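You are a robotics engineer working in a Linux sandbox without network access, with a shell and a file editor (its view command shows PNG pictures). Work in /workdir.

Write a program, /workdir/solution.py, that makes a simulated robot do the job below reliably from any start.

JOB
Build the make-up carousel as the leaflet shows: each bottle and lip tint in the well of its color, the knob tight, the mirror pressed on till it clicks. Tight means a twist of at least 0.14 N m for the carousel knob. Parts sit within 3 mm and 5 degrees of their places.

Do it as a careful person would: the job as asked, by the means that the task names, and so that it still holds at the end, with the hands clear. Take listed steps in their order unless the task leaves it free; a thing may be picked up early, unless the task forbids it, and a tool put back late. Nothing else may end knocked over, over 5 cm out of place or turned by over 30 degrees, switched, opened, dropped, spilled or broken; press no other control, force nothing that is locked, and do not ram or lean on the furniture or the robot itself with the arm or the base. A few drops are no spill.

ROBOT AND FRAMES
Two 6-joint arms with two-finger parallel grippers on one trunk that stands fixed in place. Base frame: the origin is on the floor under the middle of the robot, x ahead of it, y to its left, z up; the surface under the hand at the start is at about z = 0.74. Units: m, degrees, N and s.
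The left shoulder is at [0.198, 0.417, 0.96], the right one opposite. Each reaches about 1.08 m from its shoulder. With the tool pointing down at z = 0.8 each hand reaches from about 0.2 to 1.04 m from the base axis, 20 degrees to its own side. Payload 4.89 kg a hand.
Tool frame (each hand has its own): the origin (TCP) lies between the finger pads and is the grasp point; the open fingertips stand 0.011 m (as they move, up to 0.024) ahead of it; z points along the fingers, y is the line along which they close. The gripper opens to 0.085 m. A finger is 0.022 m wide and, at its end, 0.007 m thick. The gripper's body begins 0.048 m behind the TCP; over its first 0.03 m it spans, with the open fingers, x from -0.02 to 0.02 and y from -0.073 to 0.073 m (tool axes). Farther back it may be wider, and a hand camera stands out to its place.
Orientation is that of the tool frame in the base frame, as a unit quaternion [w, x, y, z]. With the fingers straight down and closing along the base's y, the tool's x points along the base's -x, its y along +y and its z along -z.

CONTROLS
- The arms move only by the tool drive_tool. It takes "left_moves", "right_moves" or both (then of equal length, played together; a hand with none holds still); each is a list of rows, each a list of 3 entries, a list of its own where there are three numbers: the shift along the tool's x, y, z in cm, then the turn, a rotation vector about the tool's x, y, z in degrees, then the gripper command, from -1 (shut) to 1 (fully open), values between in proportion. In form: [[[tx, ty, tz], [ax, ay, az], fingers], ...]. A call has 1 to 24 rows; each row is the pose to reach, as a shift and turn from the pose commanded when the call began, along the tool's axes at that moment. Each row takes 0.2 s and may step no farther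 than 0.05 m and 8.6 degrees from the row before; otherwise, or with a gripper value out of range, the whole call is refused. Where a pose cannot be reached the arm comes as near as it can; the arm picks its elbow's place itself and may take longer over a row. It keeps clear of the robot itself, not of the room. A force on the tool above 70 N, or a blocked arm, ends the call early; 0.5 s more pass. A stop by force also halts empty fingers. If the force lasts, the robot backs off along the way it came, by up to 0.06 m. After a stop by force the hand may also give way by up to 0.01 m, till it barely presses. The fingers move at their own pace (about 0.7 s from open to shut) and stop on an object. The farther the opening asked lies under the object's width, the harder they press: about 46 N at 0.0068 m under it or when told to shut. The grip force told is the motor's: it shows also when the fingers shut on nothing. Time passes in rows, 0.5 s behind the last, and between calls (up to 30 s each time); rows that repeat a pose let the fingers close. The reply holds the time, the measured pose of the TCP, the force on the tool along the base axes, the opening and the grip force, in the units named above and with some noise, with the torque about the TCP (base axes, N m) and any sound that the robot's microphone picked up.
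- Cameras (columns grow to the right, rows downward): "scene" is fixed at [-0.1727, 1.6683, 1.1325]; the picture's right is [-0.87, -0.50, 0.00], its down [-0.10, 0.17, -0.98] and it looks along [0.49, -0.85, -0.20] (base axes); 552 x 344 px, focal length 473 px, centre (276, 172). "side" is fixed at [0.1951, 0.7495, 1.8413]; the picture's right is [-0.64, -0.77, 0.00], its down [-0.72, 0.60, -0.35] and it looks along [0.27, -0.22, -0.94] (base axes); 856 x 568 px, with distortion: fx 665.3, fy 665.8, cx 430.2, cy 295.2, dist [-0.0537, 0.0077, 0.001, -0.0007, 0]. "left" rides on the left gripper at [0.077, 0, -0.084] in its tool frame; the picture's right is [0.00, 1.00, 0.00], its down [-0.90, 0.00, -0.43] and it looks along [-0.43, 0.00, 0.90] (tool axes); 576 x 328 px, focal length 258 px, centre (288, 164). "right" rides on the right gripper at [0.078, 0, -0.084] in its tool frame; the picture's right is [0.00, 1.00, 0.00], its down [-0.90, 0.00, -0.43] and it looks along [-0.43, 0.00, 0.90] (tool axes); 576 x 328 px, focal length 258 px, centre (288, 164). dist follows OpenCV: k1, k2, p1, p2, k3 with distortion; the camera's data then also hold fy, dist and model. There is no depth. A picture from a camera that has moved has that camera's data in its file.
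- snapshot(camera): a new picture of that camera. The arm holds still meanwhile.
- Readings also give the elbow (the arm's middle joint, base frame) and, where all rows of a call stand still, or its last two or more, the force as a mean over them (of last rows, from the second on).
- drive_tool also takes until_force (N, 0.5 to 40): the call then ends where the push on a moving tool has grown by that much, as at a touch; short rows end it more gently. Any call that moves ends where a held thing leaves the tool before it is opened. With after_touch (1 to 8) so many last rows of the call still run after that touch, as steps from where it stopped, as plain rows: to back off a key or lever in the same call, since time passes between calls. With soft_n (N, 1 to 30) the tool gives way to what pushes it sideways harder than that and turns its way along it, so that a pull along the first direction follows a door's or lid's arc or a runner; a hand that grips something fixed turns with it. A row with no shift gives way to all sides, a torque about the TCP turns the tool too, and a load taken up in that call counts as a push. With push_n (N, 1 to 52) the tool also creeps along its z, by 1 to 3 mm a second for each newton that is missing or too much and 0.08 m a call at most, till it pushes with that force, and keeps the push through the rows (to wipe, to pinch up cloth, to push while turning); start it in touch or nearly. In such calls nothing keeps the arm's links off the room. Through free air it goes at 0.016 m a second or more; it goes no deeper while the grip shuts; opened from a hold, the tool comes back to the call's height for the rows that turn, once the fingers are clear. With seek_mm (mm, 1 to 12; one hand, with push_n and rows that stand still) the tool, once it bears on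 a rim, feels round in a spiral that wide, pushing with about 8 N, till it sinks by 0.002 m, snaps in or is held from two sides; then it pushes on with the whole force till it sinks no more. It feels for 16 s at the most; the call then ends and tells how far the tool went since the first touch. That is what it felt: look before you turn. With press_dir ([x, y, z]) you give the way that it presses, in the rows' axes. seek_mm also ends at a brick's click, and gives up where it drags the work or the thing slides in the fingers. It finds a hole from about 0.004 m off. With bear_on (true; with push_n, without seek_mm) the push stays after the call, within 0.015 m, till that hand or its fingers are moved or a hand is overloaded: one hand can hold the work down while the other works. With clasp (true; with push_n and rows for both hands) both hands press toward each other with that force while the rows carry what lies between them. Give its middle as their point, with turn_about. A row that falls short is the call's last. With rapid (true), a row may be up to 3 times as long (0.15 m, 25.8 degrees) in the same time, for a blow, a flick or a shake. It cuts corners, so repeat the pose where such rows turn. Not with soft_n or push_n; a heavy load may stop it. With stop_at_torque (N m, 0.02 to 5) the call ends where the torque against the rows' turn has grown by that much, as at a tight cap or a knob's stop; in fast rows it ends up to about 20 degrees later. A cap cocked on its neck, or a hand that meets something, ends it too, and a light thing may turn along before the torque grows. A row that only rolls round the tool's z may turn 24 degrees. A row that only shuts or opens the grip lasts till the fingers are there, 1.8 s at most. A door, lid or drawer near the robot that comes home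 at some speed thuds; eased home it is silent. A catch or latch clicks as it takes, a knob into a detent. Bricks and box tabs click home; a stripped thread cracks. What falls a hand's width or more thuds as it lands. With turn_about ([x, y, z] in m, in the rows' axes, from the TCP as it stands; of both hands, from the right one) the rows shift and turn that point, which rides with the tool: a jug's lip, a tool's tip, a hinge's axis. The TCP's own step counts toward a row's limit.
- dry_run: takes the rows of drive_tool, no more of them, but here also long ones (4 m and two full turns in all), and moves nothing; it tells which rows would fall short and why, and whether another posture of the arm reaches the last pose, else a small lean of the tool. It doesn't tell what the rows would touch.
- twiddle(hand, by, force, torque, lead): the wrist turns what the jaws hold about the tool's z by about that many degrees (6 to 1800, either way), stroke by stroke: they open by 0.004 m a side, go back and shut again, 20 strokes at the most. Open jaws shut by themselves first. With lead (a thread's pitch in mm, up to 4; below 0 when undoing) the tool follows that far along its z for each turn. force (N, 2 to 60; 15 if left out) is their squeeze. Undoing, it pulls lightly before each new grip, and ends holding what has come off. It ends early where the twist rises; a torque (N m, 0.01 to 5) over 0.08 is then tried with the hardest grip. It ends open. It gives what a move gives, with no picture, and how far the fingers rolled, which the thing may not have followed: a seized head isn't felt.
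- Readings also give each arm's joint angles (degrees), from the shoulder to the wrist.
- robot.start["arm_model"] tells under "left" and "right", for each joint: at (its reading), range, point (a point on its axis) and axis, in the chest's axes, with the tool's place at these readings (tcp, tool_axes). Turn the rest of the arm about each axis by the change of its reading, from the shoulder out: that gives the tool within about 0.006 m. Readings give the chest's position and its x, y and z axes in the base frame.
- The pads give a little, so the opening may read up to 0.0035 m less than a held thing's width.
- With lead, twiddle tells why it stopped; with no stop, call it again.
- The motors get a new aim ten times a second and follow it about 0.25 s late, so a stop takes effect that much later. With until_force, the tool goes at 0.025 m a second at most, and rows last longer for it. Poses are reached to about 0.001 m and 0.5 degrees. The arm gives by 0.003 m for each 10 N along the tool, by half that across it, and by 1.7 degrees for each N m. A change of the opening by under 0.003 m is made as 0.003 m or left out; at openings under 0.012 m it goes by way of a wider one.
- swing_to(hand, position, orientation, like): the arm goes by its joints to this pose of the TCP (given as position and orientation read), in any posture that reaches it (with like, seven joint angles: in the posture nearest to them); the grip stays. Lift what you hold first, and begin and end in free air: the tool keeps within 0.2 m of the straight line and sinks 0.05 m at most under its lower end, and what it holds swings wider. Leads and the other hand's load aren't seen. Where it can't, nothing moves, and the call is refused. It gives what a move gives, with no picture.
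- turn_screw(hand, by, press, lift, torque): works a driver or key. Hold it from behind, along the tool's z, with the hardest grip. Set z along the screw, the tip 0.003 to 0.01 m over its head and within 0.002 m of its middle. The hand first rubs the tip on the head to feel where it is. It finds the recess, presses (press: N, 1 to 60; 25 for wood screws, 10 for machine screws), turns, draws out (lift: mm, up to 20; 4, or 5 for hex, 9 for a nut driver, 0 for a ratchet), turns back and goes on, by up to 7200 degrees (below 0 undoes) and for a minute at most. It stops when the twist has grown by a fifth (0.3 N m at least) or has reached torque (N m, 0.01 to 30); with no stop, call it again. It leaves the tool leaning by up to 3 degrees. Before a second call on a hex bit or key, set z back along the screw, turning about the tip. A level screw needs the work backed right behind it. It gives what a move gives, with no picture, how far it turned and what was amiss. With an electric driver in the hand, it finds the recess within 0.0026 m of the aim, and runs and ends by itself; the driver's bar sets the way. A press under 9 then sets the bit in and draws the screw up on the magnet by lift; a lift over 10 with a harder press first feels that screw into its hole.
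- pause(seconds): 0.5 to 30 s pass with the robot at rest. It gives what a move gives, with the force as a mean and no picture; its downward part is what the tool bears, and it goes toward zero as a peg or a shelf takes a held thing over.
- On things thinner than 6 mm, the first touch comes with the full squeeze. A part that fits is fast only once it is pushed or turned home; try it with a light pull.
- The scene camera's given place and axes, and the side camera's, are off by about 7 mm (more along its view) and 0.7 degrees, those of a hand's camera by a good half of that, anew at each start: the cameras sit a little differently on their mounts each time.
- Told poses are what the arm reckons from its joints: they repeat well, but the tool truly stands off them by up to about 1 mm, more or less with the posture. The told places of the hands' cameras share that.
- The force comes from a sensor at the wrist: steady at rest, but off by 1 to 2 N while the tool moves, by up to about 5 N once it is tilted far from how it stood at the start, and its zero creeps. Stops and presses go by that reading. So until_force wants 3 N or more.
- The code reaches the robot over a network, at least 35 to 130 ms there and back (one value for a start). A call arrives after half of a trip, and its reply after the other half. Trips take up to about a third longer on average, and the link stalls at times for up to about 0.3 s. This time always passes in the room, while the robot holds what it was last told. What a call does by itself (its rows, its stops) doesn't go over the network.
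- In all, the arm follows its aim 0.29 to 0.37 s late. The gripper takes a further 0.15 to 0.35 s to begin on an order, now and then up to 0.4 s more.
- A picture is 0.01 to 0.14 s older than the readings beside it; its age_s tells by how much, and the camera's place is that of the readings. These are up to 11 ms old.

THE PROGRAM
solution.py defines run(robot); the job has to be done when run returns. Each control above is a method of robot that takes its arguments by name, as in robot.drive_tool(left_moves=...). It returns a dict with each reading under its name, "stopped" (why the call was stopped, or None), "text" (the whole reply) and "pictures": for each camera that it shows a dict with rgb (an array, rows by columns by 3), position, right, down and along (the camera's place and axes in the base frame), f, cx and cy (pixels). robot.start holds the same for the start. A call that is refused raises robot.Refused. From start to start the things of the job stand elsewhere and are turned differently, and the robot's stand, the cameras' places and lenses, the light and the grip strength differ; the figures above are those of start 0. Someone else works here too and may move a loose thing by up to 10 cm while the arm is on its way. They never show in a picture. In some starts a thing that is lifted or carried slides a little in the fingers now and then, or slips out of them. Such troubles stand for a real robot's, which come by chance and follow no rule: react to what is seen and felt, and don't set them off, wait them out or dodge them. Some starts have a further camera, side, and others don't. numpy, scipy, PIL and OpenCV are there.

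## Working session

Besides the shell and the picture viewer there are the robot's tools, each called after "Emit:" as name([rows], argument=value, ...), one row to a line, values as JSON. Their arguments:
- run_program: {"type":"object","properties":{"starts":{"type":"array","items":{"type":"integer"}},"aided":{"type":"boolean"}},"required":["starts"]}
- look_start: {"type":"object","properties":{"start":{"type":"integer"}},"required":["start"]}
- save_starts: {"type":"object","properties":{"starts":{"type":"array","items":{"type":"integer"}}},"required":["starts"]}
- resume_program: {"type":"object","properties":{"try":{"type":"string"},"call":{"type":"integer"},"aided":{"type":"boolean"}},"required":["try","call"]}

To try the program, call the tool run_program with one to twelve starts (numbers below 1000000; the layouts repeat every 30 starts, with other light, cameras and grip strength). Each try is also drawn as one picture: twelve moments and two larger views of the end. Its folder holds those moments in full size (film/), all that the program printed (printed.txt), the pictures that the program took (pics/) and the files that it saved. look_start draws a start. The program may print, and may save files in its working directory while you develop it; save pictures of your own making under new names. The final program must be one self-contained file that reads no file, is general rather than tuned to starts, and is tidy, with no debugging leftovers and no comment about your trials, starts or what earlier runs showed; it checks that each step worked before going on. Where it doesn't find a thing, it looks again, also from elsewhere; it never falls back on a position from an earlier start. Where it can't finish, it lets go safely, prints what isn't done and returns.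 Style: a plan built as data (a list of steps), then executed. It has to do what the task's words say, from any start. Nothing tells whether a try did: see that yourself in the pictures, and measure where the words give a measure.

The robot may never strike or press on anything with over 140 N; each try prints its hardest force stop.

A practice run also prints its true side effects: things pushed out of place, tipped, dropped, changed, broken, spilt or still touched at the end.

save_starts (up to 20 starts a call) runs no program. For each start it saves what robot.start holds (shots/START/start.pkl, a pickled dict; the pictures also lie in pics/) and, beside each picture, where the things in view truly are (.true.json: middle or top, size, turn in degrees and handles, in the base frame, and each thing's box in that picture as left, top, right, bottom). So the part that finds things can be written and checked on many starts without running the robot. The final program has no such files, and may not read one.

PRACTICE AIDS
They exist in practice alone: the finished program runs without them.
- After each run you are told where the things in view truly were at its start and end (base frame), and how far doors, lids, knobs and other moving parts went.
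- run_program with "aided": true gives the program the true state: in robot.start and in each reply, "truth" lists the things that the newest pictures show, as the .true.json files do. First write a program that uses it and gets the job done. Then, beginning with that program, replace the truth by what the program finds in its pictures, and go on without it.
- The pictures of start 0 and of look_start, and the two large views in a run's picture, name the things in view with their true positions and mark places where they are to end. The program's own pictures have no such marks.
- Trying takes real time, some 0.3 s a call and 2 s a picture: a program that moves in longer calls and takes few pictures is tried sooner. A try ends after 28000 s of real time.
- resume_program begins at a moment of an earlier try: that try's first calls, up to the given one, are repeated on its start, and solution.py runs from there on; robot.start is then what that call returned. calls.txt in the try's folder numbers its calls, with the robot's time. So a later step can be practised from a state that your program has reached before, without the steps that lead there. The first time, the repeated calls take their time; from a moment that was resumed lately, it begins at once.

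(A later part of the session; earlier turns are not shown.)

```bash
cd /workdir && cat src/i_grasp.py src/j_look.py
```

```text
# ---------------------------------------------------------------------------
# Choosing how to take a part so that it can also be put in its place
# ---------------------------------------------------------------------------

ALL_ROUND = range(0, 360, 15)
HOVER = 0.06
LEAST_ROOM = 1.2 * MM


@dataclass(frozen=True)
class Hold:
    """Where the pads may press on a part: the line of contact in its frame and its width there (mm)."""
    width: float
    start: tuple
    end: tuple
    headings: tuple = ALL_ROUND


def band(width, low, high, headings=ALL_ROUND):
    return Hold(width, (0, 0, low), (0, 0, high), headings)


HOLDS = {
    "bearing": [band(47.6, 0, 8.6)],
    "large tier": [band(25.2, 14, 33.6)],
    "divider": [band(4, 18, 50, (0, 180)), band(56, 15, 45, (90, 270))],
    "spacer": [band(25.4, 14, 45.9)],
    "small tier": [band(25.6, 14, 37.7)],
    "washer": [band(25.6, 0, 1.5)],
    "knob": [band(29.8, 0, 15.7)],
    "mirror": [Hold(2 * MIRROR_RADIUS, (0, -2.7, MIRROR_CENTRE), (0, 2.7, MIRROR_CENTRE), (90, 270)),
               band(18.8, 0, 13.3, (90, 270))],
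    **{f"{colour} bottle": [band(15.7, 35, 61.3)] for colour in BOTTLES},
    **{f"{colour} tint": [band(18, 30, 65.4)] for colour in TINTS},
}


@dataclass(frozen=True, eq=False)
class Grasp:
    """A way to hold a part: the tool's pose in the part's frame, and the gap beside each open finger."""
    hold: Hold
    tool: Pose
    gap: float
    cost: float

    @property
    def width(self):
        return self.hold.width * MM

    @property
    def opening(self):
        return self.width + 2 * self.gap

    def turned(self, heading):
        return replace(self, tool=Pose(R=turn(z=heading)) @ self.tool)


@functools.cache
def grasps_of(hold):
    """The grasps of a hold at heading zero; the less of the pads bears, the more one costs."""
    line = np.linspace(hold.start, hold.end, 40) * MM
    length, tip = math.dist(hold.start, hold.end), tip_reach(hold.width * MM)
    wanted = min(length, 17.0)
    anchors = np.linspace(hold.start, hold.end, int(length / 3.5) + 2) * MM
    back = Pose(R=turn(z=-hold.headings[0]))
    grasps = []
    slants = [(lean, bite) for lean in np.arange(-135, 136, 7.5)
              for bite in ((0, 1.2, 2.5) if length < 6 else (0,) if abs(lean) < 55 else (0, 5))]
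    for (lean, bite), aside, anchor in itertools.product(slants, (0, -4.5, 4.5, -8.5, 8.5), anchors):
        tool = Pose(anchor, tool_axes(hold.headings[0], lean)) @ Pose([-aside * MM, 0, bite * MM - tip])
        on_pad = tool.inverse @ line
        margin = np.minimum(11 * MM - np.abs(on_pad[:, 0]), tip - on_pad[:, 2])
        contact = length * np.clip(margin / (2 * MM), 0, 1).mean()
        if contact > 0.45 * wanted:
            cost = 25 * max(0.0, 1 - contact / wanted) + 0.05 * contact + 0.25 * abs(aside)
            grasps += [Grasp(hold, back @ tool, 6 * MM, cost), Grasp(hold, back @ tool, 3 * MM, cost + 6)]
    return grasps


def lean_cost(grasp, part):
    """For each heading of the grasp, what the tool's lean costs with the part in this pose."""
    up, along = part.R[2], grasp.tool.axis
    headings = np.radians(grasp.hold.headings)
    down = -(up[0] * np.cos(headings) + up[1] * np.sin(headings)) * along[0] - up[2] * along[2]
    lean = np.degrees(np.arccos(np.clip(down, -1, 1)))
    return np.where(lean < 76, 0.06 * lean + 0.002 * lean ** 2, np.inf)


@functools.cache
def gripper_solids(opening):
    return Solids((Pose(), gripper_pieces(opening)))


def both_ways_up(thing):
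    over = thing.pose.turned(thing.pose.R @ turn(x=180) @ thing.pose.R.T, thing.middle)
    return [thing.pose, over][:1 + thing.shape.flips]


@dataclass
class Landing:
    """A pose in which a part may be let go, the height of the way down to it, and what it costs:
    as it is, and turned about the part's axis."""
    pose: Pose
    rise: float
    cost: float = 0.0
    spin_cost: float = 0.0


@dataclass
class Transfer:
    """How a part that stands at source gets to its goal."""
    hand: Hand
    grasp: Grasp
    source: Pose
    goal: Pose
    cost: float


class Planner:
    """Plans for one hand and one thing, as if the things in without were gone."""

    def __init__(self, hand, thing, without=()):
        self.hand, self.thing, self.scene = hand, thing, hand.scene
        self.obstacles = self.scene.obstacles([thing, *without])
        self.strays = [other for other in self.scene.loose() if other not in (thing, *without) and other.kind != "foot"]

    def arm_cost(self, tool, width, rise, sunk):
        ends = tool, tool.raised(rise)
        if not (self.scene.is_above_ground(gripper_solids(width), tool.raised(sunk))
                and all(map(self.hand.can_take, ends))):
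            return np.inf
        return 20 * max(map(self.hand.arm.strain, ends)) ** 2 + abs(self.hand.arm.solve(tool)[0][5]) / 90

    def room_cost(self, tool, grasp, rise):
        solids = gripper_solids(grasp.opening)
        hull = tool @ solids.corners
        low, high = hull.min(0) - 0.01, hull.max(0) + 0.01 + UP * rise
        near = self.obstacles[((self.obstacles > low) & (self.obstacles < high)).all(1)]
        room = clearance(gripper_solids(grasp.width), tool, near, 0.01)
        for height in np.arange(0, min(rise, near[:, 2].max(initial=0.0) - low[2]), 0.008):
            if room >= LEAST_ROOM:
                room = min(room, clearance(solids, tool.raised(height), near, 0.01))
        return 20 * (1 - room / 0.01) ** 2 if room >= LEAST_ROOM else np.inf

    def ways_down(self, grasp, part, rise, limit):
        """For each heading, the cost of coming straight down to the grasp; infinite above the limit."""
        costs = lean_cost(grasp, part)
        sunk = -self.scene.height_over_ground(part @ self.thing.shape.cloud)
        for index, heading in enumerate(grasp.hold.headings):
            tool = part @ grasp.turned(heading).tool
            if costs[index] < limit:
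                costs[index] += self.arm_cost(tool, grasp.width, rise, sunk if sunk > -2 * MM else 0.0)
            costs[index] += self.room_cost(tool, grasp, rise) if costs[index] < limit else np.inf
        return costs

    def fits_over(self, grasp, part):
        """Whether the open gripper keeps off the part itself as it goes straight up from it."""
        tool = part @ grasp.turned(grasp.hold.headings[0]).tool
        return all(clearance(gripper_solids(grasp.opening), tool.raised(height),
                             part @ self.thing.shape.cloud, 0.003) > 2 * MM for height in (0.0, 0.01, 0.02))

    def is_clear(self, landing):
        """Whether no loose part stands where this one is to come down."""
        solids = Solids((Pose(), self.thing.shape.pieces))
        return all(clearance(solids, landing.pose.raised(height), other.pose @ other.shape.cloud) > 2 * MM
                   for other in self.strays for height in np.arange(0, 0.05, 0.004)
                   if flat_distance(other.middle, landing.pose.p) < other.shape.extent + self.thing.shape.extent)

    def transfer(self, landings, suits=None, thing_pose=None):
        """The best way to take the thing and let it go at one of the landings, or None."""
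        sources = both_ways_up(Thing(self.thing.kind, thing_pose or self.thing.pose))
        choices = [(grasp.cost + lean_cost(grasp, source).min(), landing.cost + lean_cost(grasp, landing.pose).min(),
                    grasp, source, landing)
                   for landing in filter(self.is_clear, landings) for source in sources
                   for hold in HOLDS[self.thing.kind] for grasp in filter(suits, grasps_of(hold))]
        best, found = Transfer(None, None, None, None, 1000.0), 0
        for taking, leaving, grasp, source, landing in sorted(choices, key=lambda choice: choice[0] + choice[1]):
            if taking + leaving > best.cost - 1.5 or found > 12:
                break
            if not self.fits_over(grasp, landing.pose):
                continue
            starts = grasp.cost + self.ways_down(grasp, source, HOVER, best.cost - grasp.cost - leaving)
            ends = landing.cost + self.ways_down(grasp, landing.pose, landing.rise,
                                                 best.cost - starts.min() - landing.cost)
            costs = starts[:, None] + ends + np.where(np.eye(len(ends)), 0.0, landing.spin_cost)
            found += costs.min() < np.inf
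            if costs.min() < best.cost:
                first, last = (grasp.hold.headings[i] for i in np.unravel_index(costs.argmin(), costs.shape))
                best = Transfer(self.hand, grasp.turned(first), source,
                                landing.pose @ Pose(R=turn(z=last - first)), costs.min())
        return best if best.grasp else None

    def rests(self):
        """Poses in which the thing can be left on the tray, each with the landings that lead to it."""
        shape = self.thing.shape
        stance = shape.stances()[-1 if self.thing.kind == "divider" else 0]
        squat = stance.tilt < 1 and shape.height < 2.2 * shape.radius
        for spot in self.scene.free_spots(self.thing, self.hand.arm.base, 4):
            for yaw in range(0, 360, 45) if stance.tilt > 1 else [0]:
                rest = Pose(spot, turn(z=yaw)) @ stance
                tipped = [rest.turned(turn(*toward(way) * 25), spot) for way in range(0, 360, 90) if squat]
                yield rest, [Landing(rest, HOVER, spin_cost=0.0 if stance.tilt < 1 else np.inf)] + [
                    Landing(pose.raised(-self.scene.height_over_ground(pose @ shape.cloud)), HOVER, 25.0)
                    for pose in tipped]


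# ---------------------------------------------------------------------------
# Looking over the table
# ---------------------------------------------------------------------------

LARGE_PARTS = ["foot", "large tier", "small tier"]
FIXTURES = ["cup"] * 4 + ["peg"]
SEEN = 0.4

# Places ahead of the robot at which to look for the tray.
TABLE_LOOKS = [(0.55, 0.45), (0.55, 0.0), (0.5, 0.8), (0.55, -0.3), (0.85, 0.3)]
# Looks at the tray: where, in shares of its half sizes, from how far, and the tool's lean.
TRAY_LOOKS = ([(x, -0.12, 0.35, -20) for x in (0.82, 0.27, -0.27, -0.82)]
              + [(x, -0.38, 0.33, 0) for x in (-0.55, 0.0, 0.55, 1.0)])
BORDER_LOOKS = ([(x, 0.8, 0.3, -20) for x in (1.1, 0.55, 0.0, -0.55, -1.1)]
                + [(x, -1.0, 0.3, -25) for x in (-1.1, -0.55, 0.0, 0.55, 1.1)])
# Looks at one place: the change of heading, the tool's lean and the distance.
CALIBRATION_LOOKS = [(0, -20, 0.32), (0, 25, 0.19), (70, 15, 0.2), (0, -20, 0.19), (-70, 15, 0.2), (-100, -10, 0.24)]
CLOSE_LOOKS = [(65, 10, 0.19), (0, -20, 0.19), (-65, 10, 0.19)]
AREA_LOOKS = [(70, -5, 0.3), (0, -20, 0.3), (-70, -5, 0.3)]


class Lookout:
    """Keeps the scene true to what the hands' cameras show."""

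    def __init__(self, scene, hands):
        self.scene, self.hands = scene, hands
        self.last_seen = {}

    def looks_at(self, hand, target, looks):
        outward = bearing_of(target - hand.arm.base)
        views = [hand.view(target, distance, outward + side, lean) for side, lean, distance in looks]
        return [view for view in views if view]

    def looks_over_tray(self, hand, looks):
        tray, half = self.scene.tray, self.scene.tray_half
        views = [hand.view(tray @ np.array([x * half[0], y * half[1], 0.0]), distance, bearing_of(tray.R[:, 1]), lean)
                 for x, y, distance, lean in looks]
        return [view for view in views if view]

    def lay_out(self, views):
        """Puts the tray and the leaflet into the scene and tells whether the whole tray was seen."""
        found = find_tray(views, self.scene.level)
        if found:
            self.scene.set_tray(*found[:2])
            self.scene.set_leaflet(*find_leaflet(self.scene, views))
        return bool(found) and found[2]

    def survey(self):
        scene, hand, wide = self.scene, self.hands[0], []
        for x, y in TABLE_LOOKS:
            wide += filter(None, [hand.view(np.array([x, y, scene.level]), 0.56, 0, -20)])
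            if len(wide) > 1 and self.lay_out(wide):
                break
            if len(wide) == 2 and scene.tray_half.any():
                wide += self.looks_over_tray(hand, [(0.5, 0, 0.56, -20), (-0.5, 0, 0.56, -20)])
                if self.lay_out(wide):
                    break
        if not scene.tray_half.any():
            raise Setback("the tray is nowhere to be seen")
        views = self.looks_over_tray(hand, TRAY_LOOKS)
        scene.things = search(scene, views, LARGE_PARTS, [], least=0.2)
        if not scene.things:
            raise Setback("neither the foot nor a tier is on the tray")
        self.fit_mount(scene.things, views, search=8)
        views += self.calibration_views(hand)
        self.fit_mount(scene.things, views, search=14)
        self.lay_out(wide + views)
        for kinds in (["divider"] * 4, None, FIXTURES):
            scene.things += search(scene, views, kinds or scene.missing(), scene.things)
        self.fit_mount([thing for thing in scene.loose() if not thing.shape.shiny], views)
        hand.camera.calibrated = True
        if scene.missing():
            self.sweep(hand, BORDER_LOOKS, views)

    def calibration_views(self, hand):
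        large = [thing for thing in self.scene.things if thing.kind in LARGE_PARTS]
        target = min(large, key=lambda thing: abs(flat_distance(thing.pose.p, hand.arm.base) - 0.6))
        return self.looks_at(hand, target.pose.p + UP * 0.012, CALIBRATION_LOOKS)

    def fit_mount(self, things, views, search=0):
        """Fits the things and the way the camera sits on the hand together."""
        ties = [Tie(thing.pose, (8, 8, 1), (0.1, 0.1, 8)) for thing in things]
        fit(things, ties, views, self.scene.besides(*things), search, mount_tie=Tie(Pose(), [4] * 3, [0.5] * 3))

    def calibrate(self, hand):
        if not hand.camera.calibrated:
            views = self.calibration_views(hand)
            poses = [(thing, thing.pose) for thing in self.scene.things]
            self.fit_mount([thing for thing in self.scene.things if thing.kind in LARGE_PARTS], views, search=14)
            self.fit_mount([thing for thing in self.scene.things if thing.kind in KIT and not thing.shape.shiny], views)
            for thing, pose in poses:
                thing.pose = pose
            hand.camera.calibrated = True

    def sweep(self, hand, looks, earlier=()):
        views = [*earlier, *self.looks_over_tray(hand, looks)]
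        self.scene.things += search(self.scene, views, self.scene.missing(), self.scene.things)

    def nearest_hand(self, point):
        """The hand that sees best there; one with a calibrated camera if it is near enough."""
        return min(self.hands, key=lambda hand: max(flat_distance(point, hand.arm.base), 0.6)
                   + 0.45 * (not hand.camera.calibrated))

    def lose(self, thing, place=None):
        self.scene.things.remove(thing)
        self.last_seen[thing.kind] = thing.middle if place is None else place

    def find(self, kind):
        """Looks for a missing part: where it was last seen, then over the tray, then all round it."""
        scene = self.scene
        if kind in self.last_seen:
            place = np.append(self.last_seen.pop(kind)[:2], scene.level)
            hand = self.nearest_hand(place)
            self.calibrate(hand)
            views = self.looks_at(hand, place, AREA_LOOKS)
            scene.things += search(scene, views, scene.missing(), scene.things, (place, (0.15, 0.15)))
        for looks in (TRAY_LOOKS, BORDER_LOOKS):
            if not scene.loose(kind):
                self.sweep(self.hands[0], looks)
        if not scene.loose(kind):
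            raise Setback(f"the {kind} is nowhere to be seen")

    def inspect(self, hand, thing):
        """Finds out from close by just how a thing lies."""
        views = self.looks_at(hand, thing.middle, CLOSE_LOOKS)
        others = self.scene.besides(thing)
        best = best_of(thing.kind, [thing.pose], views, others)
        if best.score < SURE:
            rivals = search(self.scene, views, [thing.kind], others, (thing.middle, (0.03, 0.03)), SEEN)
            best = max([best, *rivals[:1]], key=by_score)
        self.accept(thing, best)

    def confirm(self, thing, views):
        """Corrects a resting thing's place by fresh views."""
        self.accept(thing, best_of(thing.kind, [thing.pose], views, self.scene.besides(thing)))

    def accept(self, thing, seen):
        if seen.score < SEEN:
            self.lose(thing)
            raise Setback(f"the {thing.kind} is no longer where it was")
        thing.pose, thing.score = seen.pose, seen.score

    def follow_host(self, host, views, load):
        """Corrects the place of a part of the carousel, and with it of all that rides on it."""
        others = self.scene.besides(host, load)
        seen = Thing(host.kind, host.pose)
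        fit([seen], [Tie(host.pose, (2, 2, 0.3), (0.05, 0.05, 10))], views, others, search=6)
        seen.score = agreement(seen, views, others)[0]
        self.scene.relocate(host, seen.pose)
        return seen.score

    def follow_load(self, hand, view):
        """Corrects the load's place in the fingers, across the line of sight."""
        load = hand.load
        sight = Pose(load.middle, turn_onto(UP, load.middle - view.camera.p))
        tie = Tie(load.pose, (2, 2, 0.1), (0.2, 0.2, 0.2), sight)
        fit([load], [tie], [view], self.scene.besides(load), search=6)
        hand.grip = hand.pose.inverse @ load.pose
        return agreement(load, [view], self.scene.besides(load))[0]
```

```bash
cd /workdir && cat src/k_work.py src/l_plan.py exp/dev.py exp/ov.py lg; ls exp runs
```

```text
# ---------------------------------------------------------------------------
# Taking parts and putting them in their places
# ---------------------------------------------------------------------------

TOUCH = 5.0
CREEP = 1 * MM
LOOK_HEIGHT = 0.03
ATTEMPTS = 8
DIPS = [np.zeros(3)] * 2 + [toward(137.5 * k) * 0.45 * k ** 0.5 * MM for k in range(1, 14)]


@dataclass(frozen=True)
class Step:
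    """A part and its seat, in millimetres and degrees in the frame of its host.

    entry: the height at which its underside first meets the host.
    yaw: its turn, if that matters; like: the part that it is to be turned like.
    finish: what is done once it touches. spare: how far above its seat it is let go.
    """
    kind: str
    host: str
    height: float
    entry: float
    at: tuple = (0.0, 0.0)
    yaw: float = None
    like: str = None
    finish: str = "slide"
    spare: float = 0.0

    def seat(self, scene):
        host = scene.one(self.host).pose
        axes = scene.one(self.like).pose.R if self.like else host.R @ turn(z=self.yaw or 0.0)
        return Pose(host @ (np.append(self.at, self.height) * MM), axes)

    @property
    def depth(self):
        return (self.entry - self.height) * MM

    def landings(self, scene):
        seat, rise = self.seat(scene).raised(self.spare * MM), self.depth + LOOK_HEIGHT
        if self.like and SHAPES[self.kind].symmetry == 180:
            return [Landing(seat @ Pose(R=turn(z=yaw)), rise, 40.0 * (yaw > 0)) for yaw in range(0, 180, 45)]
        return [Landing(seat, rise, spin_cost=40.0 * bool(self.like))]

    def suits(self, grasp):
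        """A part to be screwed on has to be held on the tool's axis."""
        return self.finish != "screw" or (grasp.tool.tilt > 179 and np.hypot(*grasp.tool.p[:2]) < 0.1 * MM)


class Builder:
    def __init__(self, robot):
        self.robot, self.scene = robot, Scene()
        self.hands = left, right = [Hand(robot, side, self.scene) for side in ("left", "right")]
        left.partner, right.partner = right, left
        self.lookout = Lookout(self.scene, self.hands)

    def direct(self, step, thing, pose=None, without=()):
        """The best transfer straight to the seat, sparing the second hand where the first does well."""
        options = []
        for hand in self.hands:
            if not options or options[0].cost > 50:
                planner = Planner(hand, thing, without)
                options += filter(None, [planner.transfer(step.landings(self.scene), step.suits, pose)])
        return min(options, key=lambda option: option.cost + 15 * (not option.hand.camera.calibrated), default=None)

    def detour(self, thing, will_do):
        """A transfer to a free spot on the tray from which the job can go on."""
        for hand in self.hands:
            planner = Planner(hand, thing)
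            for rest, landings in planner.rests():
                transfer = planner.transfer(landings)
                if transfer and will_do(rest):
                    return transfer
        return None

    def plan(self, step, thing):
        """The thing to move next and how, and whether that brings the step's part to its seat."""
        transfer = self.direct(step, thing)
        if transfer:
            return thing, transfer, True
        transfer = self.detour(thing, lambda rest: self.direct(step, thing, rest))
        if transfer:
            return thing, transfer, False
        raise Setback(f"there is no way to take the {thing.kind}")

    def attempt(self, step):
        scene, lookout = self.scene, self.lookout
        if not scene.loose(step.kind):
            lookout.find(step.kind)
        thing = min(scene.loose(step.kind), key=lambda each: flat_distance(each.pose.p, self.hands[0].arm.base))
        if thing.pose.tilt > 2 or thing.kind in ("bearing", "knob"):
            hand = lookout.nearest_hand(thing.middle)
            lookout.calibrate(hand)
            lookout.inspect(hand, thing)
        thing, transfer, final = self.plan(step, thing)
        lookout.calibrate(transfer.hand)
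        self.take(thing, transfer)
        if final:
            self.insert(step, transfer)
        else:
            self.set_down(transfer)
        return final

    def take(self, thing, transfer):
        hand, grasp = transfer.hand, transfer.grasp
        thing.pose, hand.asked = transfer.source, grasp.opening
        tool = thing.pose @ grasp.tool
        if not hand.travel(tool.raised(HOVER), then=[tool]):
            raise Setback(f"no way to the {thing.kind}")
        views = [hand.look()]
        self.lookout.confirm(thing, views)
        tool = thing.pose @ grasp.tool
        hand.move(tool.raised(HOVER))
        if hand.lower(tool.raised(2 * MM), TOUCH + 2) > 2 * MM:
            raise Setback(f"something is in the way of the {thing.kind}")
        views.append(hand.look())
        self.lookout.confirm(thing, views)
        hand.move(thing.pose @ grasp.tool)
        off = (thing.pose @ grasp.tool).inverse @ hand.pose.p
        grip = Pose(-off * [1, 0, 1]) @ grasp.tool.inverse
        hand.jaws(0.0)
        if abs(hand.opening + 1.5 * MM - grasp.width) > 3 * MM:
            raise Setback(f"the fingers have missed the {thing.kind}")
        hand.load, hand.grip = thing, grip
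        hand.move(hand.pose.raised(0.025), step=0.01)
        self.lookout.follow_load(hand, hand.look())

    def let_go(self, transfer, rise):
        hand = transfer.hand
        hand.load = None
        hand.jaws(transfer.grasp.opening)
        hand.move(hand.pose.raised(rise), step=0.02)

    def set_down(self, transfer):
        hand = transfer.hand
        tool = transfer.goal @ hand.grip.inverse
        if not hand.travel(tool.raised(0.03), then=[tool]):
            raise Setback(f"no way to set the {hand.load.kind} down")
        hand.lower(tool.raised(4 * MM), TOUCH)
        hand.lower(tool.raised(-3 * MM), 3.0, CREEP)
        thing = hand.load
        self.let_go(transfer, HOVER)
        if thing.pose.tilt < 45:
            spot = np.append(thing.pose.p[:2], self.scene.level)
            thing.pose = Pose(spot, turn_onto(thing.pose.axis, UP) @ thing.pose.R)

    def insert(self, step, transfer):
        hand, scene, lookout = transfer.hand, self.scene, self.lookout
        thing, host = hand.load, scene.one(step.host)
        spin = step.seat(scene).inverse @ transfer.goal.raised(-step.spare * MM)

        def tool_at(height):
            return (step.seat(scene) @ spin).raised(height) @ hand.grip.inverse

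        if not hand.travel(tool_at(step.depth + LOOK_HEIGHT), then=[tool_at(0.0)]):
            raise Setback(f"no way to the {host.kind}")
        views = []
        for height in (LOOK_HEIGHT, 4 * MM):
            hand.move(tool_at(step.depth + height), step=0.015)
            views.append(hand.look())
            lookout.follow_load(hand, views[-1])
            lookout.follow_host(host, views, thing)
        getattr(self, step.finish)(step, hand, tool_at)
        thing.host, thing.pose = host, step.seat(scene) @ spin
        self.let_go(transfer, step.depth + LOOK_HEIGHT)

    def slide(self, step, hand, tool_at):
        """Lowers the load to its seat, and presses it there if it is a tight fit."""
        goal = tool_at(step.spare * MM)
        self.find_way_in(step, hand, tool_at)
        if hand.pose.p[2] - goal.p[2] > 6 * MM:
            hand.lower(goal.raised(4 * MM), TOUCH)
        if not step.spare:
            hand.lower(goal.raised(-3 * MM), 3.5, CREEP)
        else:
            hand.lower(goal, 3.5, CREEP)
        if hand.pose.p[2] - goal.p[2] > SEATED:
            hand.press_down(goal)
        print(step.kind, "left", round((hand.pose.p[2] - goal.p[2]) * 1000, 1))
        if hand.pose.p[2] - goal.p[2] > 2 * SEATED:
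            raise Setback(f"the {step.kind} does not go home")

    def find_way_in(self, step, hand, tool_at):
        """Dips the load into its opening, a little to one side and another where it catches."""
        for offset in DIPS:
            inside = tool_at(step.depth - 5 * MM).moved(offset)
            hand.move(inside.raised(7 * MM))
            if hand.lower(inside, 3.5, CREEP) < 2.5 * MM:
                return
        raise Setback(f"the {step.kind} does not go in")

    def screw(self, step, hand, tool_at):
        hand.lower(tool_at(step.depth - 6 * MM), 3.0, CREEP)
        raise Setback("stop")

    def press(self, step, hand, tool_at):
        hand.lower(tool_at(0.0), TOUCH, CREEP)
        raise Setback("stop")

    def perform(self, step):
        for _ in range(ATTEMPTS):
            if self.attempt(step):
                return


# ---------------------------------------------------------------------------
# The job, in the leaflet's order
# ---------------------------------------------------------------------------

POST_TOP = 160.5

PLAN = [
    Step("bearing", "foot", 17.5, POST_TOP),
    Step("large tier", "foot", 26.5, POST_TOP),
    *[Step("divider", "large tier", PLATE, 16.5, toward(yaw)[:2] * SLOT_RADIUS, yaw) for yaw in (0, 90, 180, 270)],
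    *[Step(f"{colour} bottle", "large tier", PLATE, 15.0, WELLS[colour]) for colour in BOTTLES],
    Step("spacer", "foot", 60.5, POST_TOP),
    Step("small tier", "foot", 106.5, POST_TOP, like="large tier"),
    Step("washer", "foot", 144.5, POST_TOP, spare=4.0),
    Step("knob", "foot", 146.0, POST_TOP, finish="screw"),
    *[Step(f"{colour} tint", "small tier", PLATE, 16.0, WELLS[colour]) for colour in TINTS],
    Step("mirror", "knob", 19.5, 29.3, like="small tier", finish="press"),
]


def run(robot):
    builder = Builder(robot)
    builder.lookout.survey()
    for step in PLAN:
        builder.perform(step)


# ======================= dev harness (not part of the solution) =======================
import pickle, json, os, time, traceback, glob
DEV = json.load(open('/workdir/dev.json'))
LOGF = None
def say(*a):
    builtins.print(*a, file=LOGF, flush=True)
import builtins
print = lambda *a: say('  >', *a)
def mm(v, n=1): return np.round(np.asarray(v, float) * 1000, n).tolist()
class Spy:
    def __init__(s, robot, n=0):
        s.r, s.n, s.start, s.Refused, s.truth, s.t = robot, n, robot.start, robot.Refused, None, 0
    def __getattr__(s, name):
        f = getattr(s.r, name)
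        def g(**k):
            s.n += 1
            rep = f(**k)
            s.t = rep.get('time_s', s.t)
            if rep.get('truth'): s.truth = rep['truth']
            opts = {a: b for a, b in k.items() if 'moves' not in a and a != 'press_dir'}
            side = 'right' if 'right_moves' in k or k.get('hand') == 'right' else 'left'
            if name not in ('snapshot', 'dry_run') and (opts or rep.get('stopped') or abs(rep[side + '_contact_force'][2]) > 9 or 'sound' in rep['text']):
                txt = [l for l in rep['text'].split('\n') if not l.startswith(('left_', 'right_', 'chest', 'time_s', 'truth')) and 'joints allow' not in l]
                say('    #%d %s %s z=%.1f F=%s w=%.1f | %s' % (s.n, name[:5], opts, rep[side + '_position'][2] * 1e3, rep[side + '_contact_force'], rep[side + '_width'] * 1e3, ' '.join(txt).replace('the force on the tool changed by as much as was asked; the commanded pose now lies on the row\'s line, as far along as the tool got', 'TOUCH').replace(' (left hand)', '')[:DEV.get('text', 160)]))
            return rep
        return g
def plain(P): return None if P is None else (P.p, P.R)
def state_of(b):
    T = b.scene.things; ix = lambda t: T.index(t) if t in T else None
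    return dict(things=[(t.kind, plain(t.pose), t.score, ix(t.host)) for t in T], tray=(plain(b.scene.tray), b.scene.tray_half), leaflet=b.scene.leaflet,
                hands=[(plain(h.camera.mount), h.camera.tray_colour, h.camera.calibrated, h.asked, ix(h.load), plain(h.grip), plain(h.pose), h.opening) for h in b.hands], seen=b.lookout.last_seen)
def restore(b, S):
    sc = b.scene; sc.things = [Thing(k, Pose(*p), s) for k, p, s, h in S['things']]
    for t, (k, p, s, h) in zip(sc.things, S['things']): t.host = None if h is None else sc.things[h]
    sc.set_tray(Pose(*S['tray'][0]), S['tray'][1]); sc.leaflet = S['leaflet']; b.lookout.last_seen = S['seen']
    for h, (m, c, cal, asked, load, grip, pose, w) in zip(b.hands, S['hands']):
        h.camera.mount, h.camera.tray_colour, h.camera.calibrated, h.asked = Pose(*m), c, cal, asked
        h.load, h.grip = None if load is None else sc.things[load], grip and Pose(*grip)
def traced(cls, name, after):
    f = getattr(cls, name)
    def g(self, *a, **k):
        fin = after(self, *a, **k)
        try: r = f(self, *a, **k)
        except Setback as e: say('  !', name, e); raise
        fin(r); return r
    setattr(cls, name, g)
def delta(frame, a, b): return '%s %s' % (mm(frame.R.T @ (b.p - a.p), 2), np.round(frame.R.T @ turn_of(b.R @ a.R.T), 1).tolist())
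def t_accept(self, thing, seen):
    say('  seen', thing.kind, '%.2f' % seen.score, delta(B.cur.pose, thing.pose, seen.pose), 't%.0f' % seen.pose.tilt); return lambda r: 0
def t_host(self, host, views, *a, **k):
    p = host.pose; return lambda r: say('  host', host.kind, np.round(r, 2), delta(B.cur.pose, p, host.pose))
def t_load(self, hand, *a, **k):
    g = hand.grip; return lambda r: say('  load', r if r is None else np.round(r, 2), delta(Pose(), g, hand.grip), 'w%.1f' % (hand.opening * 1e3))
def t_take(self, thing, tr):
    g = tr.grasp; B.cur = tr.hand
    say('  take #%d' % B.robot.n, thing.kind, tr.hand.side, 'c%.0f lean %.0f world %.0f/%.0f tip %s gap %.0f' % (tr.cost, -np.degrees(np.arctan2(g.tool.R[2, 0], -g.tool.R[2, 2])), 180 - (tr.source @ g.tool).tilt, 180 - (tr.goal @ g.tool).tilt, mm(g.tool @ (UP * tip_reach(g.width)), 0), g.gap * 1e3)); return lambda r: 0
def t_look(self):
    def fin(v):
        B.cur = self; B.shots += 1
        pickle.dump(dict(state_of(B), side=self.side, call=B.robot.n), open('st/%03d.pkl' % B.shots, 'wb')); say('  pic', B.shots) if DEV.get('pics') else 0
    return fin
def checkpoint(b, i):
    b.hands[0].read(b.robot.pause(seconds=0.5))
    pickle.dump(dict(state_of(b), call=b.robot.n), open('cp%02d.pkl' % i, 'wb'))
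    say('CP %d call %d t=%.0f cpu=%.0f pic=%d' % (i, b.robot.n, b.robot.t, time.process_time(), b.shots), PLAN[i].kind if i < len(PLAN) else '')
def t_perform(self, step):
    i = [k for k, s in enumerate(PLAN) if s is step][0]
    if i > DEV.get('until', 99): raise KeyboardInterrupt
    if i != DEV.get('step'): checkpoint(self, i)
    return lambda r: 0
_run, _init = run, Builder.__init__
def b_init(self, robot):
    global B
    _init(self, robot); B = self; self.cur, self.shots = self.hands[0], 0
    if DEV.get('resume'):
        S = pickle.load(open('/workdir/runs/%s/cp%02d.pkl' % (DEV['resume'], DEV['step']), 'rb')); restore(self, S); robot.n = S['call']
        self.lookout.survey = lambda: None
        perform, done = self.perform, PLAN[:DEV['step']]
        self.perform = lambda step: None if any(step is s for s in done) else perform(step)
Builder.__init__ = b_init
for c, n, f in ((Lookout, 'accept', t_accept), (Lookout, 'follow_host', t_host), (Lookout, 'follow_load', t_load), (Builder, 'take', t_take), (Hand, 'look', t_look), (Builder, 'perform', t_perform)):
    traced(c, n, f)
def run(robot):
    global LOGF
    LOGF = open('log.txt', 'w'); os.makedirs('st', exist_ok=True)
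    try: _run(Spy(robot))
    except KeyboardInterrupt: pass
    except Exception: say(traceback.format_exc()[-400:]); builtins.print('EXC', traceback.format_exc()[-100:])
    say('END t=%.0f cpu=%.0f' % (B.robot.t, time.process_time()))
# usage: ov.py run "[pic numbers]" cols scale [crop x0,y0,x1,y1] [nodraw]
from lib import *
def load_state(run,n):
    S=pickle.load(open(f'/workdir/runs/{run}/st/{n:03d}.pkl','rb'))
    T=[Thing(k,Pose(*p),s) for k,p,s,h in S['things']]
    for t,x in zip(T,S['things']): t.host=None if x[3] is None else T[x[3]]
    m,c,cal,asked,load,grip,pose,w=S['hands'][S['side']=='right']
    fs=[f for f in sorted(glob.glob(f'/workdir/runs/{run}/pics/*.png')) if f.endswith(('left.png','right.png')) and '/000_' not in f]
    f=fs[n-1+len(fs)-len(glob.glob(f'/workdir/runs/{run}/st/*.pkl'))]
    pic=json.load(open(f[:-4]+'.json')); pic['rgb']=cv2.imread(f)[:,:,::-1].copy()
    v=View(pic,Camera(Pose(*m),c),Pose(*pose),w,None if load is None else T[load]); v.raw=pic['rgb']
    return v,T,S
if __name__=='__main__':
    run=glob.glob('/workdir/runs/'+sys.argv[1]+'*')[0].split('/')[-1]; sc=float(sys.argv[4]); ims=[]
    for n in eval(sys.argv[2]):
        v,T,S=load_state(run,n); v.raw=(255*(v.raw/255.)**0.8).astype(np.uint8)
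        im=overlay(v,[] if len(sys.argv)>6 else T,sc)
        if len(sys.argv)>5 and sys.argv[5]!='-':
            x0,y0,x1,y1=(np.array(eval(sys.argv[5]))*sc).astype(int); im=im[y0:y1,x0:x1].copy()
        cv2.putText(im,str(n),(3,14),0,0.5,(0,255,255),1); ims.append(im)
    sheet(ims,int(sys.argv[3]),'/workdir/pics/a.png')
#!/bin/sh
# usage: lg [run prefix] -> compact log
cat $(ls -d /workdir/runs/${1}* | tail -1)/log.txt | sed "s/{'until_force': /uf/; s/} z/ z/; s/, /,/g; s/stopped in row/r/; s/-0\.0,/0,/g; s/-0\.0\]/0]/g; s/\b0\.0\b/0/g; s/^ *//; s/ drive / /" | grep -v pause | cut -c1-${2:-220}
exp:
d1.py
d2.py
d3.py
d4.py
det.py
dev.py
dims.py
e1.py
e2.py
e3.py
e3b.py
e4.py
e5.py
g.py
lib.py
ov.py
plan.py
q.py
show.py
t1.py
x.py
xbase.py

runs:
003_start1
004_start1
005_start1
006_start1
007_start15
007_start25
007_start8
008_start0
008_start10
008_start12
008_start13
008_start16
008_start17
008_start2
008_start4
008_start5
008_start6
008_start7
008_start9
009_start7
010_start1
011_start1
012_start1
013_start1
014_start1
015_start1
016_start1
017_start1
```

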